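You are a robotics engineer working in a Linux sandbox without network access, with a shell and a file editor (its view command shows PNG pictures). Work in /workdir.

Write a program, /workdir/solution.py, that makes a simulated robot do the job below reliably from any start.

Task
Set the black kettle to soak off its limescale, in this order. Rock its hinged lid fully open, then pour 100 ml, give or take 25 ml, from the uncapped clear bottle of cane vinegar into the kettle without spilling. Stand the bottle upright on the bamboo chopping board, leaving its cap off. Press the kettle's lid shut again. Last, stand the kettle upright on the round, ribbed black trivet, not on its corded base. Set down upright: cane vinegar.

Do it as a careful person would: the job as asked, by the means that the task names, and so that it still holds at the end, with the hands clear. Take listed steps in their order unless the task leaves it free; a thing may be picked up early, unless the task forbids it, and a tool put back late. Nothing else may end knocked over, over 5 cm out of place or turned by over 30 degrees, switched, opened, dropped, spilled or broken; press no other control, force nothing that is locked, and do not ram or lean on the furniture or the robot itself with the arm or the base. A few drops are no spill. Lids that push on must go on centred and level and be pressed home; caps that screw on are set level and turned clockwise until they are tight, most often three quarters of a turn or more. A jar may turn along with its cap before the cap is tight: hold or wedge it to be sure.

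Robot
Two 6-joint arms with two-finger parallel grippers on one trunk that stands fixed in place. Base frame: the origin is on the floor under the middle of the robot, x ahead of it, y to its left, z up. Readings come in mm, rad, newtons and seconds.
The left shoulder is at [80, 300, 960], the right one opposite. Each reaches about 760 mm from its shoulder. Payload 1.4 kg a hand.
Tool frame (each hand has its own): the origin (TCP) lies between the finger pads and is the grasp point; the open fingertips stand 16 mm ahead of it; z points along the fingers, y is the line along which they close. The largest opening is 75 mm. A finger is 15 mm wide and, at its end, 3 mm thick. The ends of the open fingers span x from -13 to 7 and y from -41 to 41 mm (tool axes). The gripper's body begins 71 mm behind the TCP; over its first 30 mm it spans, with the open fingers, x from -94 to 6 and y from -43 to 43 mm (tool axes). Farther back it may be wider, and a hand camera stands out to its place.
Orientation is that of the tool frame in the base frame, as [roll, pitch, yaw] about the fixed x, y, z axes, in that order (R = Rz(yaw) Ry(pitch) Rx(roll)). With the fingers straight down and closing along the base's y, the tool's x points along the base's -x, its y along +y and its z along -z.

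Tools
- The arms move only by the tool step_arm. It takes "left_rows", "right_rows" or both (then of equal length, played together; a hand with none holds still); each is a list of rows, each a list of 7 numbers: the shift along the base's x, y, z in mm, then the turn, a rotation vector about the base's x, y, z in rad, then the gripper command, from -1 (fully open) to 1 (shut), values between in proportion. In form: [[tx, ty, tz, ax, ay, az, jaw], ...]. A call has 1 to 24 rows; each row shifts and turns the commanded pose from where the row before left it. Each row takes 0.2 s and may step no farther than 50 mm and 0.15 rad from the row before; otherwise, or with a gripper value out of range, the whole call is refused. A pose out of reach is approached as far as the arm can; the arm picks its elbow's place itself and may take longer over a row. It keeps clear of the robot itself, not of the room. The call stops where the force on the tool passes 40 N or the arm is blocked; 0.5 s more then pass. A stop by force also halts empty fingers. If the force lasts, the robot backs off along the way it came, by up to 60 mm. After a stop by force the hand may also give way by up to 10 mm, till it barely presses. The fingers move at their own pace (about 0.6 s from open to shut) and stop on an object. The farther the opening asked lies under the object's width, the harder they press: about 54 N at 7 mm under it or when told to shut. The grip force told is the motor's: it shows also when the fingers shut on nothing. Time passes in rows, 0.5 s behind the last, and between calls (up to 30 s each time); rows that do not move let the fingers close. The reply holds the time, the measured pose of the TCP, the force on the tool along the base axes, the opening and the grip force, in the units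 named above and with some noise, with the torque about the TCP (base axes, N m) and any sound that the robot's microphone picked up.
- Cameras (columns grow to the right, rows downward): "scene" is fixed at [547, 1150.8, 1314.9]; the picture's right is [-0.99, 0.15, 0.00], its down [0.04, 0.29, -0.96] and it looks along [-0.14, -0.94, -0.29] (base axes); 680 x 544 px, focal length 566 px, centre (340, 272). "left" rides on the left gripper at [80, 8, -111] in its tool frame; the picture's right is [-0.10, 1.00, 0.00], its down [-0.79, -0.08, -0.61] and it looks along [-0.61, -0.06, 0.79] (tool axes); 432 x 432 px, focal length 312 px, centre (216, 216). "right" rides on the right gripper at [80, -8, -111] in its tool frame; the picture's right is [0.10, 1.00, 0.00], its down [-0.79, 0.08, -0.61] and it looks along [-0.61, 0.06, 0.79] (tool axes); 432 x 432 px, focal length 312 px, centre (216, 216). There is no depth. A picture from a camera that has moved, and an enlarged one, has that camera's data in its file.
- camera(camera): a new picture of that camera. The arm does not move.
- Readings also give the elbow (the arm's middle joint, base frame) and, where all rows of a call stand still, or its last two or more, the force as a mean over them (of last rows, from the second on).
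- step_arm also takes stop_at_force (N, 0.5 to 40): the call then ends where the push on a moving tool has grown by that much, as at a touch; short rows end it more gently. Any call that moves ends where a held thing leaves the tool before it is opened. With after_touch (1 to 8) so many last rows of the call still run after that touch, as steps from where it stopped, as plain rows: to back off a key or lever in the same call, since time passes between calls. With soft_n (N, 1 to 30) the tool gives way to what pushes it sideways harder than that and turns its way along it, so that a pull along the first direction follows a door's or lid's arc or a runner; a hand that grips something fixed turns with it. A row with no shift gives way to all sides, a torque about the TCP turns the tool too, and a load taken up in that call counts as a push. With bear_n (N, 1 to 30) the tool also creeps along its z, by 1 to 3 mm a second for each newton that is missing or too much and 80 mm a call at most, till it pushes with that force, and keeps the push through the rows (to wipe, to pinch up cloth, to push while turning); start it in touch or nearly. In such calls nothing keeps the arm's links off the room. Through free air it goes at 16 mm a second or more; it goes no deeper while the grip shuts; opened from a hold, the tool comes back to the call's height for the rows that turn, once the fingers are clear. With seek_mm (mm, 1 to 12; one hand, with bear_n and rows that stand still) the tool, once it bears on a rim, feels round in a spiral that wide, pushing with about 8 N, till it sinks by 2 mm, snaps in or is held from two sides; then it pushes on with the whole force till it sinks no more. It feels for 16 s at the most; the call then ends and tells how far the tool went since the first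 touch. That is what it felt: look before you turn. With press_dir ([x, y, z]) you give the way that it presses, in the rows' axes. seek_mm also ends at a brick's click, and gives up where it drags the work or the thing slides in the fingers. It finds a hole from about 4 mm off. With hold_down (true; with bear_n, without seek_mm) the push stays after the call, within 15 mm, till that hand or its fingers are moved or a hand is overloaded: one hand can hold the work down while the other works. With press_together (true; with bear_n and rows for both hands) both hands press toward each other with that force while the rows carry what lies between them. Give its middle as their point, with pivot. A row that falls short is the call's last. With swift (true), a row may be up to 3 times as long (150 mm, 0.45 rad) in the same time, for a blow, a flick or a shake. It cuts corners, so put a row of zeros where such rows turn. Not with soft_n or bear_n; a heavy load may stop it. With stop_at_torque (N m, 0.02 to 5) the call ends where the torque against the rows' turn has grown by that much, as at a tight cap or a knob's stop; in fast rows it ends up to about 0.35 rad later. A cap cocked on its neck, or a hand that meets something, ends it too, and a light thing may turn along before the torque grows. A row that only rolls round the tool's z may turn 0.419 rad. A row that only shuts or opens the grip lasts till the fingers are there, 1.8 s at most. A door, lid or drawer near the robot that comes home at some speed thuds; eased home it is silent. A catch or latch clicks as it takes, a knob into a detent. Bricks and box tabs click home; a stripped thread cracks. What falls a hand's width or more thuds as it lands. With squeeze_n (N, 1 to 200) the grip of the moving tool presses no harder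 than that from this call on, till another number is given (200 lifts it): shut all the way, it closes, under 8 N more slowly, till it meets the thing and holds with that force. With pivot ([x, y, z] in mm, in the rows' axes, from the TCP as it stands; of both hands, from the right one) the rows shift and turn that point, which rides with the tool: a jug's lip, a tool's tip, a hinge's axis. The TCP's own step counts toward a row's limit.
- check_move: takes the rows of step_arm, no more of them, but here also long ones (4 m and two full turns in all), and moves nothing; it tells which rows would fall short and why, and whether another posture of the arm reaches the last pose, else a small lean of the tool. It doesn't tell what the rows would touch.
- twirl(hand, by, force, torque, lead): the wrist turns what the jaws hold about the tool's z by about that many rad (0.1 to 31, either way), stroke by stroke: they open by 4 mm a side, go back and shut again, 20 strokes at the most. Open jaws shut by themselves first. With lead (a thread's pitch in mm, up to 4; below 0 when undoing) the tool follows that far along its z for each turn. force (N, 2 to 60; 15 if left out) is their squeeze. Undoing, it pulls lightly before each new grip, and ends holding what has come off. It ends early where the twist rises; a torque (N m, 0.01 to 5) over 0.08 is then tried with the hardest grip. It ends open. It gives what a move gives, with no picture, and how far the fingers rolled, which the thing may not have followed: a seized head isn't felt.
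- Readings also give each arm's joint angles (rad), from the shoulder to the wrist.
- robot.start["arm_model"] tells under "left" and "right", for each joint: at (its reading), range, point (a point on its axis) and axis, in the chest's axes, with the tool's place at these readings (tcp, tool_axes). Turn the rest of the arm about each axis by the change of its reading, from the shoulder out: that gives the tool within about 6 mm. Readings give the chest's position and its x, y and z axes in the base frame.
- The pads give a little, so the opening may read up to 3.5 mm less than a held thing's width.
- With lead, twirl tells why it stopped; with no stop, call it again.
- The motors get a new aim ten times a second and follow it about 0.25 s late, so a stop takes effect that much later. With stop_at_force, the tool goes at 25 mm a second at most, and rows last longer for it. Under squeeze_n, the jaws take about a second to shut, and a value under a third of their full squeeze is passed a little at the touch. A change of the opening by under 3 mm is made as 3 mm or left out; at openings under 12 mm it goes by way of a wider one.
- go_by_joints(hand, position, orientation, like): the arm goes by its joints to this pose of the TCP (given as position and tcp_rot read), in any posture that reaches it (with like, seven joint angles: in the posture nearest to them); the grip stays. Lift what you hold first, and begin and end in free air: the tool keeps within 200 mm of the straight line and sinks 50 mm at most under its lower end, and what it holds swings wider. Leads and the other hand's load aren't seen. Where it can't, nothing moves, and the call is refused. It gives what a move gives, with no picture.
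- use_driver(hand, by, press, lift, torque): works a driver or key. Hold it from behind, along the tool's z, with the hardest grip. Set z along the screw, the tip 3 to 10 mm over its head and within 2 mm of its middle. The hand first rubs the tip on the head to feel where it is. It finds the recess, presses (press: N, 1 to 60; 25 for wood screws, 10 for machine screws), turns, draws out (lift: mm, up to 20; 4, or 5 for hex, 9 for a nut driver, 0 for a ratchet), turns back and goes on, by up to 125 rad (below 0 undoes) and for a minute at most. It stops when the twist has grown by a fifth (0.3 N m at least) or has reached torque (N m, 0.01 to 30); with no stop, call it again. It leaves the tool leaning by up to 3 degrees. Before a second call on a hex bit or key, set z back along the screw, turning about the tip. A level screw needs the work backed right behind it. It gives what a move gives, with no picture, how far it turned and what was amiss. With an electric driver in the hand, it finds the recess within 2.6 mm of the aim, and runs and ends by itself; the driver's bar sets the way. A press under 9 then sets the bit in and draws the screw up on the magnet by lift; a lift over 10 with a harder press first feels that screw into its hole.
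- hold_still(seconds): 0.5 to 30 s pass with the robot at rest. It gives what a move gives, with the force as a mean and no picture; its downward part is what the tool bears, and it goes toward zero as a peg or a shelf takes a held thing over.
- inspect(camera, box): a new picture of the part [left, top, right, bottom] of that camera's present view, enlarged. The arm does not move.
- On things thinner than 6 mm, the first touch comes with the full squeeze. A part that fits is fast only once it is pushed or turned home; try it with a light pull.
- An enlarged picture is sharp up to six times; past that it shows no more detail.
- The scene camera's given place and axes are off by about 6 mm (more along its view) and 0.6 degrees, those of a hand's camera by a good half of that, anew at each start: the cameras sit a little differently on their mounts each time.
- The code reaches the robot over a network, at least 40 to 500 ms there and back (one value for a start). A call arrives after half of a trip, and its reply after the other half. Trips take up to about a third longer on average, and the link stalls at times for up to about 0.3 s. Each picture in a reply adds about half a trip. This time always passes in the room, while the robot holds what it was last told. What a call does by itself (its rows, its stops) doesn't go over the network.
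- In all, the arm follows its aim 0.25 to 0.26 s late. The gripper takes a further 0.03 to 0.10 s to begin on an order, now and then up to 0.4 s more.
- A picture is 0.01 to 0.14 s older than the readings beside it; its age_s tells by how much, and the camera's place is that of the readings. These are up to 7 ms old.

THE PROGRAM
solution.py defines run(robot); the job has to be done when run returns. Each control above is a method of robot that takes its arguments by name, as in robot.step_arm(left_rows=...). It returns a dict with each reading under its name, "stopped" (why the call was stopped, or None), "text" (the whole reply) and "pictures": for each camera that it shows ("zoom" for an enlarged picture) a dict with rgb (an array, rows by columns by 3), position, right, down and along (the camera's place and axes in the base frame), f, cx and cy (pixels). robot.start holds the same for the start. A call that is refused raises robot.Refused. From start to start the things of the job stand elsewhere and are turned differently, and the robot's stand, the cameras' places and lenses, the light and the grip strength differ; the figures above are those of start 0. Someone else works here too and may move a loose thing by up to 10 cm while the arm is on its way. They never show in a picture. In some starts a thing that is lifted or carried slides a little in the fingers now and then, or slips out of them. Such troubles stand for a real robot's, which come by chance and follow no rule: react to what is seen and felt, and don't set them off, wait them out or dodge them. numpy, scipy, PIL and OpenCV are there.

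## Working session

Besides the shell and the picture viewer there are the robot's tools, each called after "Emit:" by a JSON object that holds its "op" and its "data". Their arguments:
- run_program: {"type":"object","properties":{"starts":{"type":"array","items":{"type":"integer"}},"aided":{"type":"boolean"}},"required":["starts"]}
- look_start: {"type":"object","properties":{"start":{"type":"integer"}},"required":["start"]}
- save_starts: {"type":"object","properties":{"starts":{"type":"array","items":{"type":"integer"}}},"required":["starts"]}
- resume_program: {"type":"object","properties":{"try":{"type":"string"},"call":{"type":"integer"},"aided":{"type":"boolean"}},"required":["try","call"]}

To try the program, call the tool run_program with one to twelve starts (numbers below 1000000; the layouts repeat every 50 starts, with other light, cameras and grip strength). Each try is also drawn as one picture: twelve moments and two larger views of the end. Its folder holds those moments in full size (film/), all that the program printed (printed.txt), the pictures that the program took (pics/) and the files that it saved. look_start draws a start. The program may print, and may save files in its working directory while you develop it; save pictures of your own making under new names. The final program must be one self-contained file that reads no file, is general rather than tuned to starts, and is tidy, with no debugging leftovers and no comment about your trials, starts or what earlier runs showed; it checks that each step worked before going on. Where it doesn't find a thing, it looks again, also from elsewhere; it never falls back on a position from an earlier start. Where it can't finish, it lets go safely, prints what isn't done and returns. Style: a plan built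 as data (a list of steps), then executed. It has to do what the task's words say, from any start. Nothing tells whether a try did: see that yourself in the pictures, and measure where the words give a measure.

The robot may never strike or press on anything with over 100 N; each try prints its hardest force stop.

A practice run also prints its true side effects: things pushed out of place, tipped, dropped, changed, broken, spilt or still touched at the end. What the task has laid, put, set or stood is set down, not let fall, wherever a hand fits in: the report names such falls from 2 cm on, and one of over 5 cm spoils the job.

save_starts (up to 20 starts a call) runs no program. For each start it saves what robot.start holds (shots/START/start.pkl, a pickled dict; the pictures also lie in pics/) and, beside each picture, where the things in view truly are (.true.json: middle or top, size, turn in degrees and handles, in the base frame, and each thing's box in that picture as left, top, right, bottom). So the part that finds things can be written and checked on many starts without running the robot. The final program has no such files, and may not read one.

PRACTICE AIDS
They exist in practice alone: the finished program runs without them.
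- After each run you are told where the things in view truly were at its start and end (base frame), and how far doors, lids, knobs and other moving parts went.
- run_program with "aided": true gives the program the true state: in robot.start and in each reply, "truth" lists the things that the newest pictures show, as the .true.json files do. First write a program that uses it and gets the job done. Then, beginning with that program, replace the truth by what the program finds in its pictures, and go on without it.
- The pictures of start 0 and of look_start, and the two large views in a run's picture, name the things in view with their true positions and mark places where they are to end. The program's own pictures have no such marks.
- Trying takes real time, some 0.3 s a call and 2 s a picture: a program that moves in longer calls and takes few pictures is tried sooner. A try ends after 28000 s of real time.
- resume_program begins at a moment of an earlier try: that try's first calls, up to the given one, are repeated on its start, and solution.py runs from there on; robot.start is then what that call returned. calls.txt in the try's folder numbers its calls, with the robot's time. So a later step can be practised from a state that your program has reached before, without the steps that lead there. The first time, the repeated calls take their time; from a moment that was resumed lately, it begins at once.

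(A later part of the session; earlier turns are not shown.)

View /workdir/v/a.png

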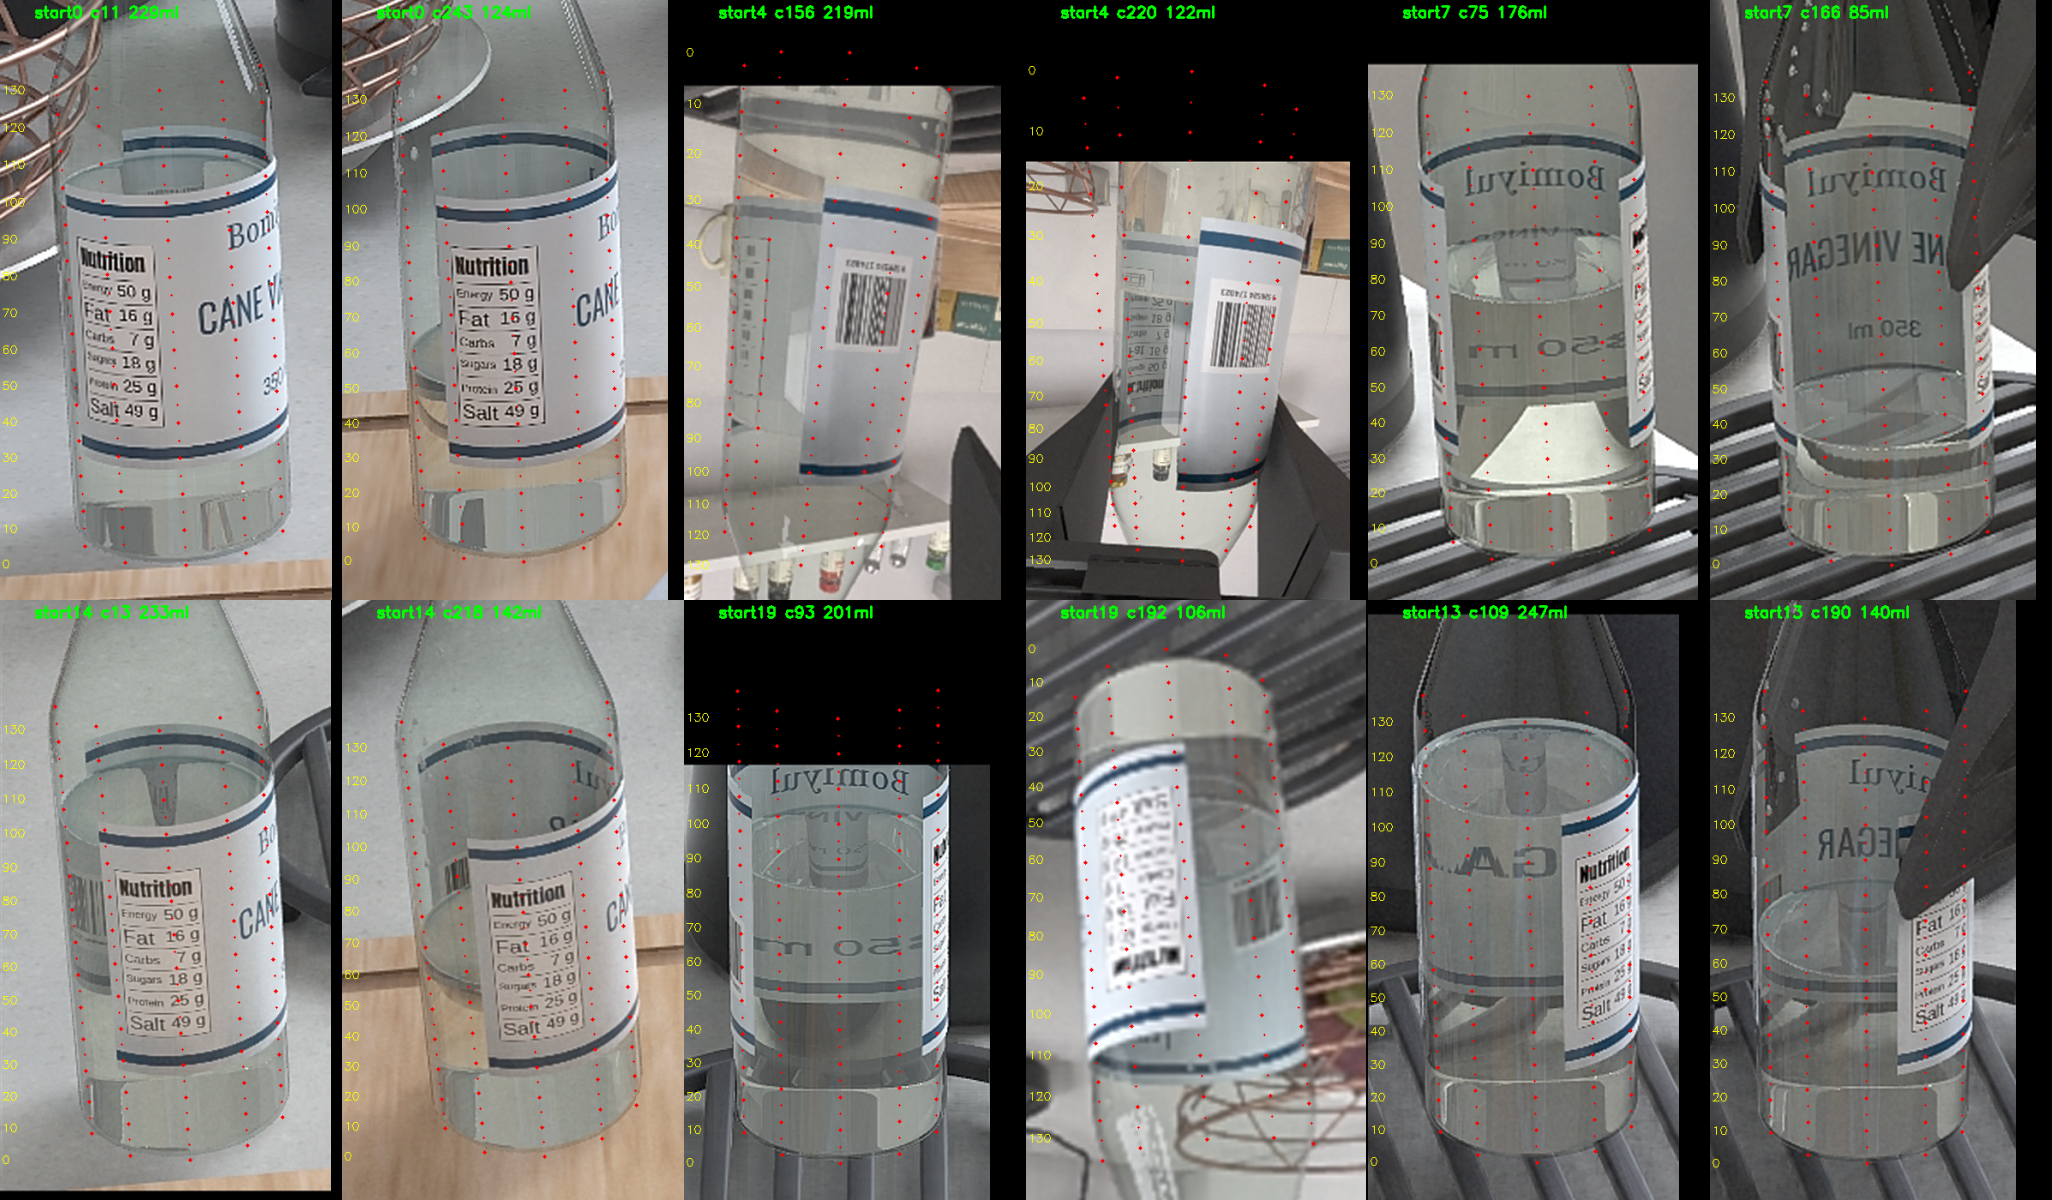

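```bash
cd /workdir && wc -l src/*.py && cat mk.sh && cat src/job.py
```

```text
  212 src/arm.py
   69 src/dev.py
   54 src/dev2.py
   72 src/dev3.py
   76 src/dev4.py
   97 src/dev5.py
  258 src/eyes.py
  576 src/job.py
   46 src/kettle.py
   84 src/kin.py
  165 src/things.py
  202 src/vis.py
 1911 total
#!/bin/bash
cat src/kin.py src/vis.py src/arm.py src/things.py src/eyes.py src/job.py src/dev5.py "$@" > solution.py


# ---------------------------------------------------------------- the job

REST = {"left": frame(aim(70, 46), (125, 478, 1200)), "right": frame(aim(0, 46), (250, -300, 1200))}
LOOKOUTS = {"left": [frame(aim(-30, 60), (265, 182, 1190)), frame(aim(5, 60), (295, 320, 1190))],
            "right": [frame(aim(20, 60), (282, -219, 1190))]}
CLUTTER, CARRY = 100.0, 30.0
NECK, BELLY, HANDLE_GRIP = 178.0, 88.0, np.array([125.0, 0, 102])
KETTLE_WEIGHT, BOTTLE_WEIGHT, NEWTONS_PER_ML = 11.8, 0.15, 0.0102
WANTED_ML, LEEWAY_ML = 100.0, 25.0
# How much (ml) the bottle's shape keeps back at each tilt (degrees).
TILTS = np.array([70.0, 74, 77, 80, 83, 86, 88, 90, 92, 94, 96])
KEPT_ML = np.array([349.0, 328, 302, 261, 207, 151, 114, 79, 48, 22, 7])


def ranked(*choices):
    """All combinations of some lists of choices, those from the fronts of the lists first."""
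    combinations = sorted(itertools.product(*map(enumerate, choices)), key=lambda c: sum(rank for rank, _ in c))
    return [[value for _, value in combination] for combination in combinations]


def choose(arm, path_of, options, posts, least, fingers=True):
    """The first path that the arm can follow at some distance from the posts."""
    for option in options:
        path = path_of(*option)
        if all(arm.room(pose) > 0.03 for pose in path) and all(arm.clear(pose, posts, fingers) > least for pose in path):
            return path
    raise Trouble(f"the {arm.hand} arm has no clear way")


def grip_at(point, yaw, pitch, depth=0.0):
    rot = aim(yaw, pitch)
    return frame(rot, point + depth * rot[:, 2])


def riding(pose, start, end):
    """Where a pose goes that is fixed to something which moves from start to end."""
    return end @ np.linalg.inv(start) @ pose


def at_height(pose, height):
    return shifted(pose, (height - pose[2, 3]) * Z)


def tilt_of(pose):
    return np.degrees(np.arccos(np.clip(pose[2, 2], -1, 1)))


def tilt_keeping(content):
    return np.interp(-content, -KEPT_ML, TILTS)


def aside(a, b):
    """The distance between two places, seen from above."""
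    return np.linalg.norm(a[:2] - b[:2])


class Job:
    def __init__(self, link):
        self.link, self.scene = link, SceneCamera(link)
        self.left, self.right = Arm(link, "left"), Arm(link, "right")
        self.eyes = {arm: HandCamera(link, arm) for arm in (self.right, self.left)}
        self.kettle, self.bottle, self.trivet = Kettle(), Bottle(), Trivet()
        self.things = [self.kettle, self.bottle, self.trivet]
        self.sightings, self.alarms, self.spot = {}, 0, None
        self.scale, self.tare, self.full, self.content, self.tilt_error = None, None, None, 220.0, 1.5

    # ---- getting about and looking

    def posts(self, clutter=25.0, without=None):
        known = [thing for thing in self.things if thing.pose is not None and thing is not without]
        return np.vstack([counter_post(clutter)] + [thing.posts() for thing in known])

    def level_at(self, place):
        """The height of what a thing stands on at a place."""
        on_trivet = self.trivet.pose is not None and aside(place, self.trivet.place()) < 85
        on_board = self.spot is not None and aside(place, self.spot) < 85
        return COUNTER + LEDGE * (on_trivet or on_board)

    def rest(self, arm):
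        if apart(arm.goal, REST[arm.hand])[0] > 40:
            arm.travel(REST[arm.hand], self.posts(CLUTTER))

    def get_ready(self):
        for arm, eye in self.eyes.items():
            arm.follow([shifted(arm.goal, X * min(0.0, 245 - arm.goal[0, 3]))])
            arm.travel(frame(aim(0, 46), (250, BASE[arm.hand][1], 1200)), self.posts(0))
            eye.calibrate()
            self.rest(arm)

    def from_lookouts(self, arm, seek):
        """The first thing that seek makes of a hand's pictures of the counter, or None."""
        found = None
        for pose in LOOKOUTS[arm.hand]:
            arm.travel(pose, self.posts(CLUTTER))
            found = seek(self.eyes[arm].take())
            if found is not None:
                break
        self.rest(arm)
        return found

    def survey(self):
        """Find every thing: with the scene camera or, where that fails, with the hands' cameras."""
        self.sightings = {}
        for thing in self.things:
            if thing is self.trivet and self.kettle.place()[2] > COUNTER:
                continue
            found = self.sightings[thing] = self.scene.find(thing)
            for arm in self.eyes:
                found = found or self.from_lookouts(arm, lambda p: recognise(search(p, thing), lambda _: p, SHAKY))
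            if not found:
                raise Trouble(f"the {thing.name} is not to be seen")
            found.stand(COUNTER if thing is self.trivet else self.level_at(found.place()))
            self.scene.calibrate([sighting for sighting in self.sightings.values() if sighting])
            thing.pose, thing.lid, thing.doubt = found.pose, found.lid, 12.0 if self.sightings[thing] else 25.0
        for thing, sighting in self.sightings.items():
            thing.pose = (sighting or thing).pose
        self.link.note("survey", [t for t in self.sightings.values() if t])

    def covering(self, thing):
        """The things that may hide part of another from the scene camera, each where it is now."""
        held = {arm.load.thing: arm.pose() @ arm.load.seat for arm in self.eyes if arm.load}
        return [other.at(held.get(other, other.pose)) for other in (self.kettle, self.bottle) if other is not thing]

    def check_unmoved(self, thing):
        """Make sure with the scene camera that nobody has moved a thing since it was last sighted."""
        sighting = self.alarms < 3 and self.sightings.get(thing)
        if sighting and self.scene.shift_since(sighting, self.covering(thing)) > 18:
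            self.alarms += 1
            raise Trouble(f"the {thing.name} is not where it was last seen")

    def view(self, arm, thing, distance, elevation):
        """Look at the whole of a thing with a hand's camera."""
        target = thing.centre()

        def path_of(round_by, lower, farther):
            yaw, down = arm.radial(target) + round_by, elevation - lower
            eye = target - (distance + farther) * aim(yaw, down)[:, 2]
            return [frame(aim(yaw, down + 38), eye) @ frame(position=-self.eyes[arm].mount[:3, 3])]

        options = ranked((0, 10, -10, 20, -20), (0, 6, -6, 12, -12, 18), (0, 30, -30, 60, 90, 130))
        arm.travel(choose(arm, path_of, options, self.posts(60), 30)[0], self.posts(CLUTTER))
        self.eyes[arm].look(thing, max(thing.doubt, 12.0), 0.15)

    def make_sure_of(self, *things):
        for thing in things:
            if thing.doubt:
                self.view(self.right, thing, 335, 30 if thing is self.trivet else 25)

    # ---- taking hold and letting go

    def reach(self, arm, thing, grip, stops, jaw=-1.0):
        """Bring the open fingers to a grip, looking at the thing from each stop (distance back, rise) on the way."""
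        relative = np.linalg.inv(thing.pose) @ grip
        arm.jaw = jaw
        for k, stop in enumerate(stops):
            pose = drawn_back(thing.pose @ relative, *stop)
            if k:
                arm.way_out = (jaw, *stops[0])
                arm.follow([pose], 15)
            else:
                arm.travel(pose, self.posts(CLUTTER))
            arm.settle(2.0 if k else 5.0)
            self.eyes[arm].look(thing, 4.0 if k else 7.0, 0.03)
        arm.follow([thing.pose @ relative], 10)
        arm.settle(1.2)

    def pinch(self, arm, squeeze, least, most):
        gap = arm.grip(1, squeeze_n=squeeze)
        self.link.note("pinch", arm)
        if not least < gap < most:
            raise Trouble(f"the {arm.hand} fingers closed to {gap:.0f} mm")

    def take_up(self, arm, thing, weight):
        seat = np.linalg.inv(arm.goal) @ thing.pose
        arm.load = Load(thing, arm.goal, seat, arm.reading("finger_gap"))
        arm.weight, arm.centre = weight, carry(seat, 0.6 * thing.middle * Z)

    def holds(self, arm):
        return abs(arm.reading("finger_gap") - arm.load.gap) < 6

    def let_go(self, arm):
        """Open the fingers and draw them back the way they came."""
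        if arm.load:
            thing = arm.load.thing
            thing.pose = arm.pose() @ arm.load.seat
            thing.stand(self.level_at(thing.place()))
        arm.load, arm.weight = None, 0.0
        if arm.way_out:
            jaw, back, rise = arm.way_out
            arm.grip(jaw)
            arm.goal, arm.trim, arm.way_out = arm.pose(), np.zeros(6), None
            arm.follow([drawn_back(arm.goal, 0.4 * back, 0.5 * rise), drawn_back(arm.goal, back, rise)], 15)
        arm.jaw = -1.0

    def put_back(self, arm):
        if arm.load and self.holds(arm):
            move = self.haul if arm.load.thing is self.kettle else self.stand_bottle
            move(arm, arm.load.home)
            self.let_go(arm)

    def withdraw(self):
        """Put back what is held, let go, and take both hands out of the way."""
        for arm in self.eyes:
            for action in (self.put_back, self.put_back, self.let_go, self.rest):
                with contextlib.suppress(Trouble):
                    action(arm)

    # ---- the kettle and its lid

    def kettle_errand(self):
        """The turn and the shift that would put the kettle close by the trivet, with its handle to the right."""
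        away = self.kettle.place() - self.trivet.place()
        shift = away * (212 / np.linalg.norm(away) - 1)
        return wrap(np.radians(self.right.radial(self.kettle.place() + shift) - 98) - self.kettle.yaw()), shift

    def walk_kettle(self, angle, shift):
        """Turn the kettle by the knob of its shut lid. Twisting it to and fro lets it shift without tipping."""
        arm, kettle = self.right, self.kettle
        twists = int(np.clip(np.linalg.norm(shift) / 22 - abs(angle) + 0.6, 0, 4))
        shift = shift * min(1.0, 25 * (abs(angle) + twists) / np.linalg.norm(shift))

        def path_of(pitch, round_by, share):
            end = 1.04 * share * angle
            turns = np.array([0, end] + [end - np.copysign(0.5, angle), end] * twists)
            run = np.r_[0, np.cumsum(np.abs(np.diff(turns)))]
            knob = carry(kettle.pose, KNOB)
            grip = grip_at(knob, arm.radial(knob) - np.degrees(turns.min() + turns.max()) / 2 + round_by, pitch, -5)
            marks = np.union1d(run, np.arange(0, run[-1], 0.1))[1:]
            steps = [np.r_[shift[:2] * share * mark / run[-1], np.interp(mark, run, turns)] for mark in marks]
            path = [riding(grip, kettle.pose, kettle.moved(step)) for step in steps]
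            return [drawn_back(grip, 80, 25), grip, *path, drawn_back(path[-1], 80, 25)]

        options = [[*option, share] for share in (1, 0.7, 0.45)
                   for option in ranked((34, 38, 42, 30, 46), (0, 8, -8, 16, -16, 24, -24))]
        _, grip, *path, _ = choose(arm, path_of, options, self.posts(), 8, fingers=False)
        planned = kettle.pose
        self.reach(arm, kettle, grip, [(80, 25), (12, 8)])
        self.pinch(arm, 200, 17, 28)
        self.take_up(arm, kettle, 0.0)
        try:
            arm.follow([riding(pose, planned, kettle.pose) for pose in path], 12, 0.07)
        finally:
            self.let_go(arm)
        self.eyes[arm].look(kettle, 8.0, 0.12)

    def turn_kettle(self):
        """Leave the kettle so that the right hand can work its lid and its handle."""
        self.make_sure_of(self.trivet, self.kettle)
        for _ in range(7):
            angle, shift = self.kettle_errand()
            self.link.note("errand", angle, shift)
            if abs(angle) < 0.17 and np.linalg.norm(shift) < 16:
                return
            self.walk_kettle(angle / np.ceil(abs(angle) / 1.3), shift)
        raise Trouble("the kettle does not turn")

    def swing_lid(self, angle):
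        """Take the lid by its knob and lead it round its hinge."""
        arm, kettle = self.right, self.kettle
        self.make_sure_of(kettle)

        def path_of(pitch, round_by):
            grip = grip_at(KNOB, 90 + round_by, pitch, -4)
            count = int(abs(angle - kettle.lid) / 0.07) + 2
            path = [kettle.pose @ lid_frame(a) @ grip for a in np.linspace(kettle.lid, angle, count)]
            return [drawn_back(path[0], 80, 25), *path, drawn_back(path[-1], 80, 25)]

        options = ranked((30, 34, 26, 38, 42), (0, 8, -8, 16, -16, 24, -24))
        posts = np.vstack([self.posts(without=kettle), kettle.at(kettle.pose).posts()])
        _, grip, *path, _ = choose(arm, path_of, options, posts, 5, fingers=False)
        planned = kettle.pose
        self.reach(arm, kettle, grip, [(80, 15), (15, 0)] if kettle.lid > 0.5 else [(80, 25), (12, 8)])
        self.pinch(arm, 25, 8, 28)
        arm.follow([riding(pose, planned, kettle.pose) for pose in path], 8, 0.07)
        kettle.lid = np.clip(angle, 0, LID_OPEN)

    def open_lid(self):
        if self.kettle.lid < 0.2:
            self.turn_kettle()
        self.swing_lid(LID_OPEN + 0.07)
        self.let_go(self.right)
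        self.eyes[self.right].look(self.kettle, 6.0, 0.05, 0.1)
        if self.kettle.lid < LID_OPEN - 0.1:
            raise Trouble("the lid is not fully open")

    def shut_lid(self):
        arm = self.right
        self.view(arm, self.kettle, 360, 20)
        self.swing_lid(0.0)
        shut = arm.goal
        arm.follow([shifted(shut, -35 * Z)], 8)
        arm.follow([shut], 15)
        self.let_go(arm)
        self.eyes[arm].look(self.kettle, 6.0, 0.05, 0.1)
        if self.kettle.lid > 0.06:
            raise Trouble("the lid is not shut")

    def haul(self, arm, end):
        """Lift the kettle, bring it over and ease it down. The soft arm lags too far under this weight to pause
        in the air, so it is all one slow call."""
        start = arm.goal
        height = max(start[2, 3], end[2, 3]) + 28
        over = [between(at_height(start, height), at_height(end, height), t) for t in np.linspace(0, 1, 9)]
        arm.goal = end
        arm.send([arm.order_for(start), *map(arm.order_for, over), arm.order_for(end), arm.order_for(end, 0.0)],
                 49, 0.148, stop_at_force=40)
        self.link.note("down", arm)
        if not self.holds(arm) or apart(arm.pose(), end)[0] > 25:
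            raise Trouble("the kettle has not come down where it should")

    def kettle_to_trivet(self):
        arm, kettle = self.right, self.kettle
        self.make_sure_of(self.trivet, kettle)
        target = self.trivet.place() + LEDGE * Z
        if aside(kettle.place(), target) < 25:
            return

        def path_of(pitch, round_by, spin):
            grip = kettle.pose @ grip_at(HANDLE_GRIP, 90 + round_by, pitch, 8)
            down = riding(grip, kettle.pose, nudged(kettle.pose, np.r_[target - kettle.place(), 0, 0, np.radians(spin)]))
            return [drawn_back(grip, 80, 15), grip, shifted(grip, 130 * Z), shifted(down, 130 * Z), down,
                    drawn_back(down, 80, 15)]

        turning = arm.radial(target) - arm.radial(kettle.place())
        options = ranked((20, 24, 28), (0, -6, 6), turning + np.array([-10, 0, -25, 15]))
        _, grip, _, _, down, _ = choose(arm, path_of, options, self.posts(10, kettle), 15)
        end = riding(kettle.pose, grip, down)
        self.reach(arm, kettle, grip, [(80, 15), (40, 5)], -0.4)
        self.pinch(arm, 200, 15, 30)
        self.take_up(arm, kettle, KETTLE_WEIGHT)
        self.check_unmoved(self.trivet)
        self.haul(arm, end @ np.linalg.inv(arm.load.seat))
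        self.check_unmoved(self.trivet)
        self.let_go(arm)
        self.eyes[arm].look(kettle, 8.0)
        self.rest(arm)
        if aside(kettle.place(), target) > 25:
            raise Trouble("the kettle is off the middle of the trivet")

    # ---- the bottle

    def check_seat(self, arm, most):
        """Make sure that the bottle is in the fingers and has slid no more than so many mm."""
        if not self.holds(arm):
            raise Trouble("the bottle has slipped from the fingers")
        self.eyes[arm].look_at_load()
        if apart(arm.load.home @ arm.load.seat, self.bottle.pose)[0] > most:
            raise Trouble("the bottle has slid in the fingers")

    def lift_bottle(self, arm, height):
        self.take_up(arm, self.bottle, BOTTLE_WEIGHT + NEWTONS_PER_ML * self.content)
        arm.send([arm.order_for(arm.goal, share) for share in (0.25, 0.5, 0.75, 1)], 10, 0.04)
        arm.follow([shifted(arm.goal, height * Z)], 8)
        arm.settle(4.0, 2)

    def stand_bottle(self, arm, end, stand=None):
        """Bring the bottle to where the tool's pose would stand it, and lower it till it rests there."""
        foot = riding(self.bottle.pose, arm.load.home, end)[:3, 3]
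        end = shifted(end, foot - (end @ arm.load.seat)[:3, 3])
        height = end[2, 3] + COUNTER + LEDGE + CARRY - foot[2]
        arm.follow([at_height(arm.goal, max(height, arm.goal[2, 3])), at_height(end, height)], 18)
        arm.settle(5.0, 2)
        if stand:
            self.check_unmoved(stand)
        arm.follow([shifted(end, 10 * Z)], 6)
        for rise in range(6, -50, -4):
            before = arm.pose()[2, 3]
            arm.follow([shifted(end, rise * Z)], 2)
            self.link.note("sink", rise, before - arm.pose()[2, 3], (arm.pose() @ arm.load.seat)[2, 3] - foot[2])
            if before - arm.pose()[2, 3] < 1.5:
                break
        self.link.note("down", arm)
        if (arm.pose() @ arm.load.seat)[2, 3] > foot[2] + 15:
            raise Trouble("something is under the bottle")

    def release_bottle(self, arm):
        self.let_go(arm)
        self.eyes[arm].look(self.bottle, 10.0)
        self.rest(arm)

    def carry_bottle(self, target, stand=None):
        """With the left hand, take the bottle by its neck and stand it at a place."""
        arm, bottle = self.left, self.bottle
        self.rest(self.right)
        self.view(arm, bottle, 290, 15)
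        neck, height = bottle.place() + NECK * Z, COUNTER + LEDGE + CARRY + NECK

        def path_of(pitch, round_by):
            grip = grip_at(neck, arm.radial(neck) + round_by, pitch)
            end = grip_at(target + NECK * Z, arm.radial(target) + round_by, pitch)
            over = [between(at_height(grip, height), at_height(end, height), t) for t in (0, 0.5, 1)]
            return [drawn_back(grip, 90, 15), grip, *over, end, drawn_back(end, 90, 15)]

        options = ranked((12, 8, 16, 4, 20, 0, 25, -4, 30, -8), (0, 10, -10, 20, -20))
        _, grip, *_, end, _ = choose(arm, path_of, options, self.posts(20, bottle), 15)
        self.reach(arm, bottle, grip, [(90, 15), (30, 0)])
        self.pinch(arm, 30, 20, 32)
        self.lift_bottle(arm, height - neck[2])
        self.check_seat(arm, 10)
        self.stand_bottle(arm, end, stand)
        self.release_bottle(arm)
        if aside(bottle.place(), target) > 30:
            raise Trouble("the bottle does not stand where it should")

    def bottle_to_trivet(self):
        self.make_sure_of(self.trivet)
        if aside(self.bottle.place(), self.trivet.place()) > 30:
            self.carry_bottle(self.trivet.place() + LEDGE * Z, self.trivet)

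    def bottle_to_board(self):
        if self.spot is None:
            self.spot = free_spot(self.scene.take(), self.trivet.place())
        if self.spot is None:
            self.spot = self.from_lookouts(self.left, lambda picture: free_spot(picture, self.trivet.place()))
        if self.spot is None:
            raise Trouble("no free place on the chopping board is to be seen")
        self.link.note("spot", self.spot)
        if aside(self.bottle.place(), self.spot) > 30:
            self.carry_bottle(self.spot)

    # ---- weighing and pouring

    def belly_grip(self, foot):
        arm = self.right

        def path_of(pitch, round_by):
            grip = grip_at(foot + BELLY * Z, arm.radial(foot) + round_by, pitch, 2)
            return [drawn_back(grip, 100, 15), grip, shifted(grip, 90 * Z)]

        options = ranked((18, 21, 24, 27, 30), (0, -8, 8, -16, 16, -24, 24))
        return choose(arm, path_of, options, self.posts(18, self.bottle), 12)[1]

    def weigh(self):
        """The load on the right hand (N, but for a constant), from how far its soft joints give.
        Coming to the same place from above and from below cancels their friction."""
        arm = self.right
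        arm.trim = np.zeros(6)
        arm.follow([self.scale], 20)
        order, dither, gives = arm.order_for(self.scale), np.array([0, 0.03, 0.03, 0.06, 0, 0]), []
        arm.anchor(order)
        for side in [-1] + [1, -1] * 4:
            arm.send([order + side * share * dither for share in (0.6, 1, 0.75, 0.5, 0.25, 0, 0)], 49, 0.148)
            gives.append(arm.joints() - order)
        per_newton = sag("right", joints_of_pose("right", self.scale), 1.0, np.zeros(3))
        trust = STIFFNESS * per_newton * (0, 1, 1, 1, 0, 0)
        self.link.note("weigh", np.array(gives[1:]), per_newton, trust)
        return np.mean(gives[1:], 0) @ trust / (per_newton @ trust)

    def weigh_empty_hand(self):
        self.make_sure_of(self.trivet)
        self.scale = shifted(self.belly_grip(self.trivet.place() + LEDGE * Z), 55 * Z)
        self.right.travel(self.scale, self.posts(CLUTTER))
        self.tare = self.weigh()

    def weigh_bottle(self):
        self.content = (self.weigh() - self.tare - BOTTLE_WEIGHT) / NEWTONS_PER_ML
        self.full = self.full or self.content
        self.right.weight = BOTTLE_WEIGHT + NEWTONS_PER_ML * self.content

    def tip(self, tilt):
        """Tip the bottle over the kettle's mouth, let it run till it stops, and right it. Returns the tilt reached."""
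        arm, kettle, seat = self.right, self.kettle, self.right.load.seat
        facing = np.arctan2(*self.scale[1::-1, 2])
        upright = turn(Z * (facing - np.arctan2(*arm.load.home[1::-1, 2]))) @ self.bottle.pose[:3, :3]

        def pose_at(degrees, yaw):
            a, along = np.radians(degrees), heading(yaw)
            rot = turn(along * a) @ turn(Z * (yaw - facing)) @ upright
            height = max(60, 67 / np.tan(a) + 29 / np.sin(a) + 28)
            lip = kettle.place() + (RIM + height) * Z - 20 * np.cross(along, Z)
            return frame(rot, lip - rot @ (LIP * Z)) @ np.linalg.inv(seat)

        def path_of(round_by):
            poses = [pose_at(a, kettle.yaw() + np.radians(90 + round_by)) for a in (55, 62, 68, tilt - 6, tilt - 3, tilt)]
            return [at_height(between(self.scale, poses[0], 0.4), poses[0][2, 3]), *poses]

        options = ranked((0, 8, -8, 16, -16, 24, -24))
        *lead, nearer, near, last = choose(arm, path_of, options, self.posts(without=self.bottle), 5, fingers=False)
        try:
            arm.follow(lead, 20, 0.09)
            arm.settle(3.0)
            self.check_unmoved(kettle)
            arm.follow([nearer, near], 6, 0.012)
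            behind = tilt - 3 - tilt_of(arm.pose() @ seat)
            axis = unit(np.cross(Z, (last @ seat)[:3, 2]))
            arm.follow([nudged(last, np.r_[0, 0, 0, axis * np.radians(behind)])], 4, 0.007)
            self.link.call("hold_still", seconds=7)
            self.link.note("tip", arm, seat, tilt)
            return tilt_of(arm.pose() @ seat)
        finally:
            now = tilt_of(arm.pose() @ seat)
            arm.follow([pose for pose in lead[::-1] if tilt_of(pose @ seat) < now] + [self.scale], 20, 0.07)

    def pour(self):
        """Pour in two or three goes. Each is weighed, which also shows what tilt the next one needs."""
        arm, kettle, bottle = self.right, self.kettle, self.bottle
        self.bottle_to_trivet()
        self.view(arm, kettle, 335, 25)
        if kettle.lid < LID_OPEN - 0.15:
            self.open_lid()
        self.sightings[kettle] = self.scene.confirm(kettle, self.covering(kettle), 40.0)
        self.view(arm, bottle, 290, 15)
        self.reach(arm, bottle, self.belly_grip(bottle.place()), [(100, 15), (50, 0)])
        self.pinch(arm, 28, 50, 61)
        self.lift_bottle(arm, 50)
        self.check_seat(arm, 12)
        self.weigh_bottle()
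        for _ in range(6):
            missing = WANTED_ML - (self.full - self.content)
            if missing < 10:
                break
            self.check_seat(arm, 20)
            wish = self.content - (60 if missing > 85 else missing - 2)
            reached = self.tip(tilt_keeping(wish) + self.tilt_error)
            self.weigh_bottle()
            self.tilt_error = reached - tilt_keeping(self.content)
            self.link.note("poured", self.full, self.content, reached, self.tilt_error)
        self.check_seat(arm, 30)
        self.stand_bottle(arm, arm.load.home)
        self.release_bottle(arm)
        poured = self.full - self.content
        if poured < WANTED_ML - LEEWAY_ML:
            raise Trouble(f"only {poured:.0f} ml have run out")
        print(f"Poured {poured:.0f} ml by weight" + ", which is too much" * bool(poured > WANTED_ML + LEEWAY_ML))

    def check_result(self):
        self.rest(self.right)
        self.survey()
        if aside(self.bottle.place(), self.spot) > 60:
            self.bottle_to_board()
        if aside(self.kettle.place(), self.trivet.place()) > 60:
            self.kettle_to_trivet()


# ---------------------------------------------------------------- the plan

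TRIES = 5
PLAN = [
    ("take the hands out of the view", Job.get_ready),
    ("find the kettle, the bottle and the trivet", Job.survey),
    ("turn the kettle so that its lid and handle are in reach", Job.turn_kettle),
    ("rock the lid fully open", Job.open_lid),
    ("weigh the empty pouring hand", Job.weigh_empty_hand),
    ("pass the bottle to the pouring hand by way of the trivet", Job.bottle_to_trivet),
    ("pour 100 ml of vinegar into the kettle", Job.pour),
    ("stand the bottle on the chopping board", Job.bottle_to_board),
    ("press the lid shut", Job.shut_lid),
    ("stand the kettle on the trivet", Job.kettle_to_trivet),
    ("see that all stands where it should", Job.check_result),
]


def carry_out(job, words, step):
    """Try a step until its checks pass. After any trouble the hands withdraw and everything is looked at anew."""
    for attempt in range(TRIES):
        try:
            if attempt and step is not Job.survey:
                job.survey()
            step(job)
            return True
        except (Trouble, ValueError, IndexError, cv2.error) as trouble:
            print(f"Trouble with '{words}': {trouble}")
            job.link.note("trouble")
            job.withdraw()
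    return False


def run(robot):
    job = Job(Link(robot))
    for number, (words, step) in enumerate(PLAN):
        if not carry_out(job, words, step):
            print("Not done: " + "; ".join(words for words, _ in PLAN[number:]))
            return
    print("Done")
```

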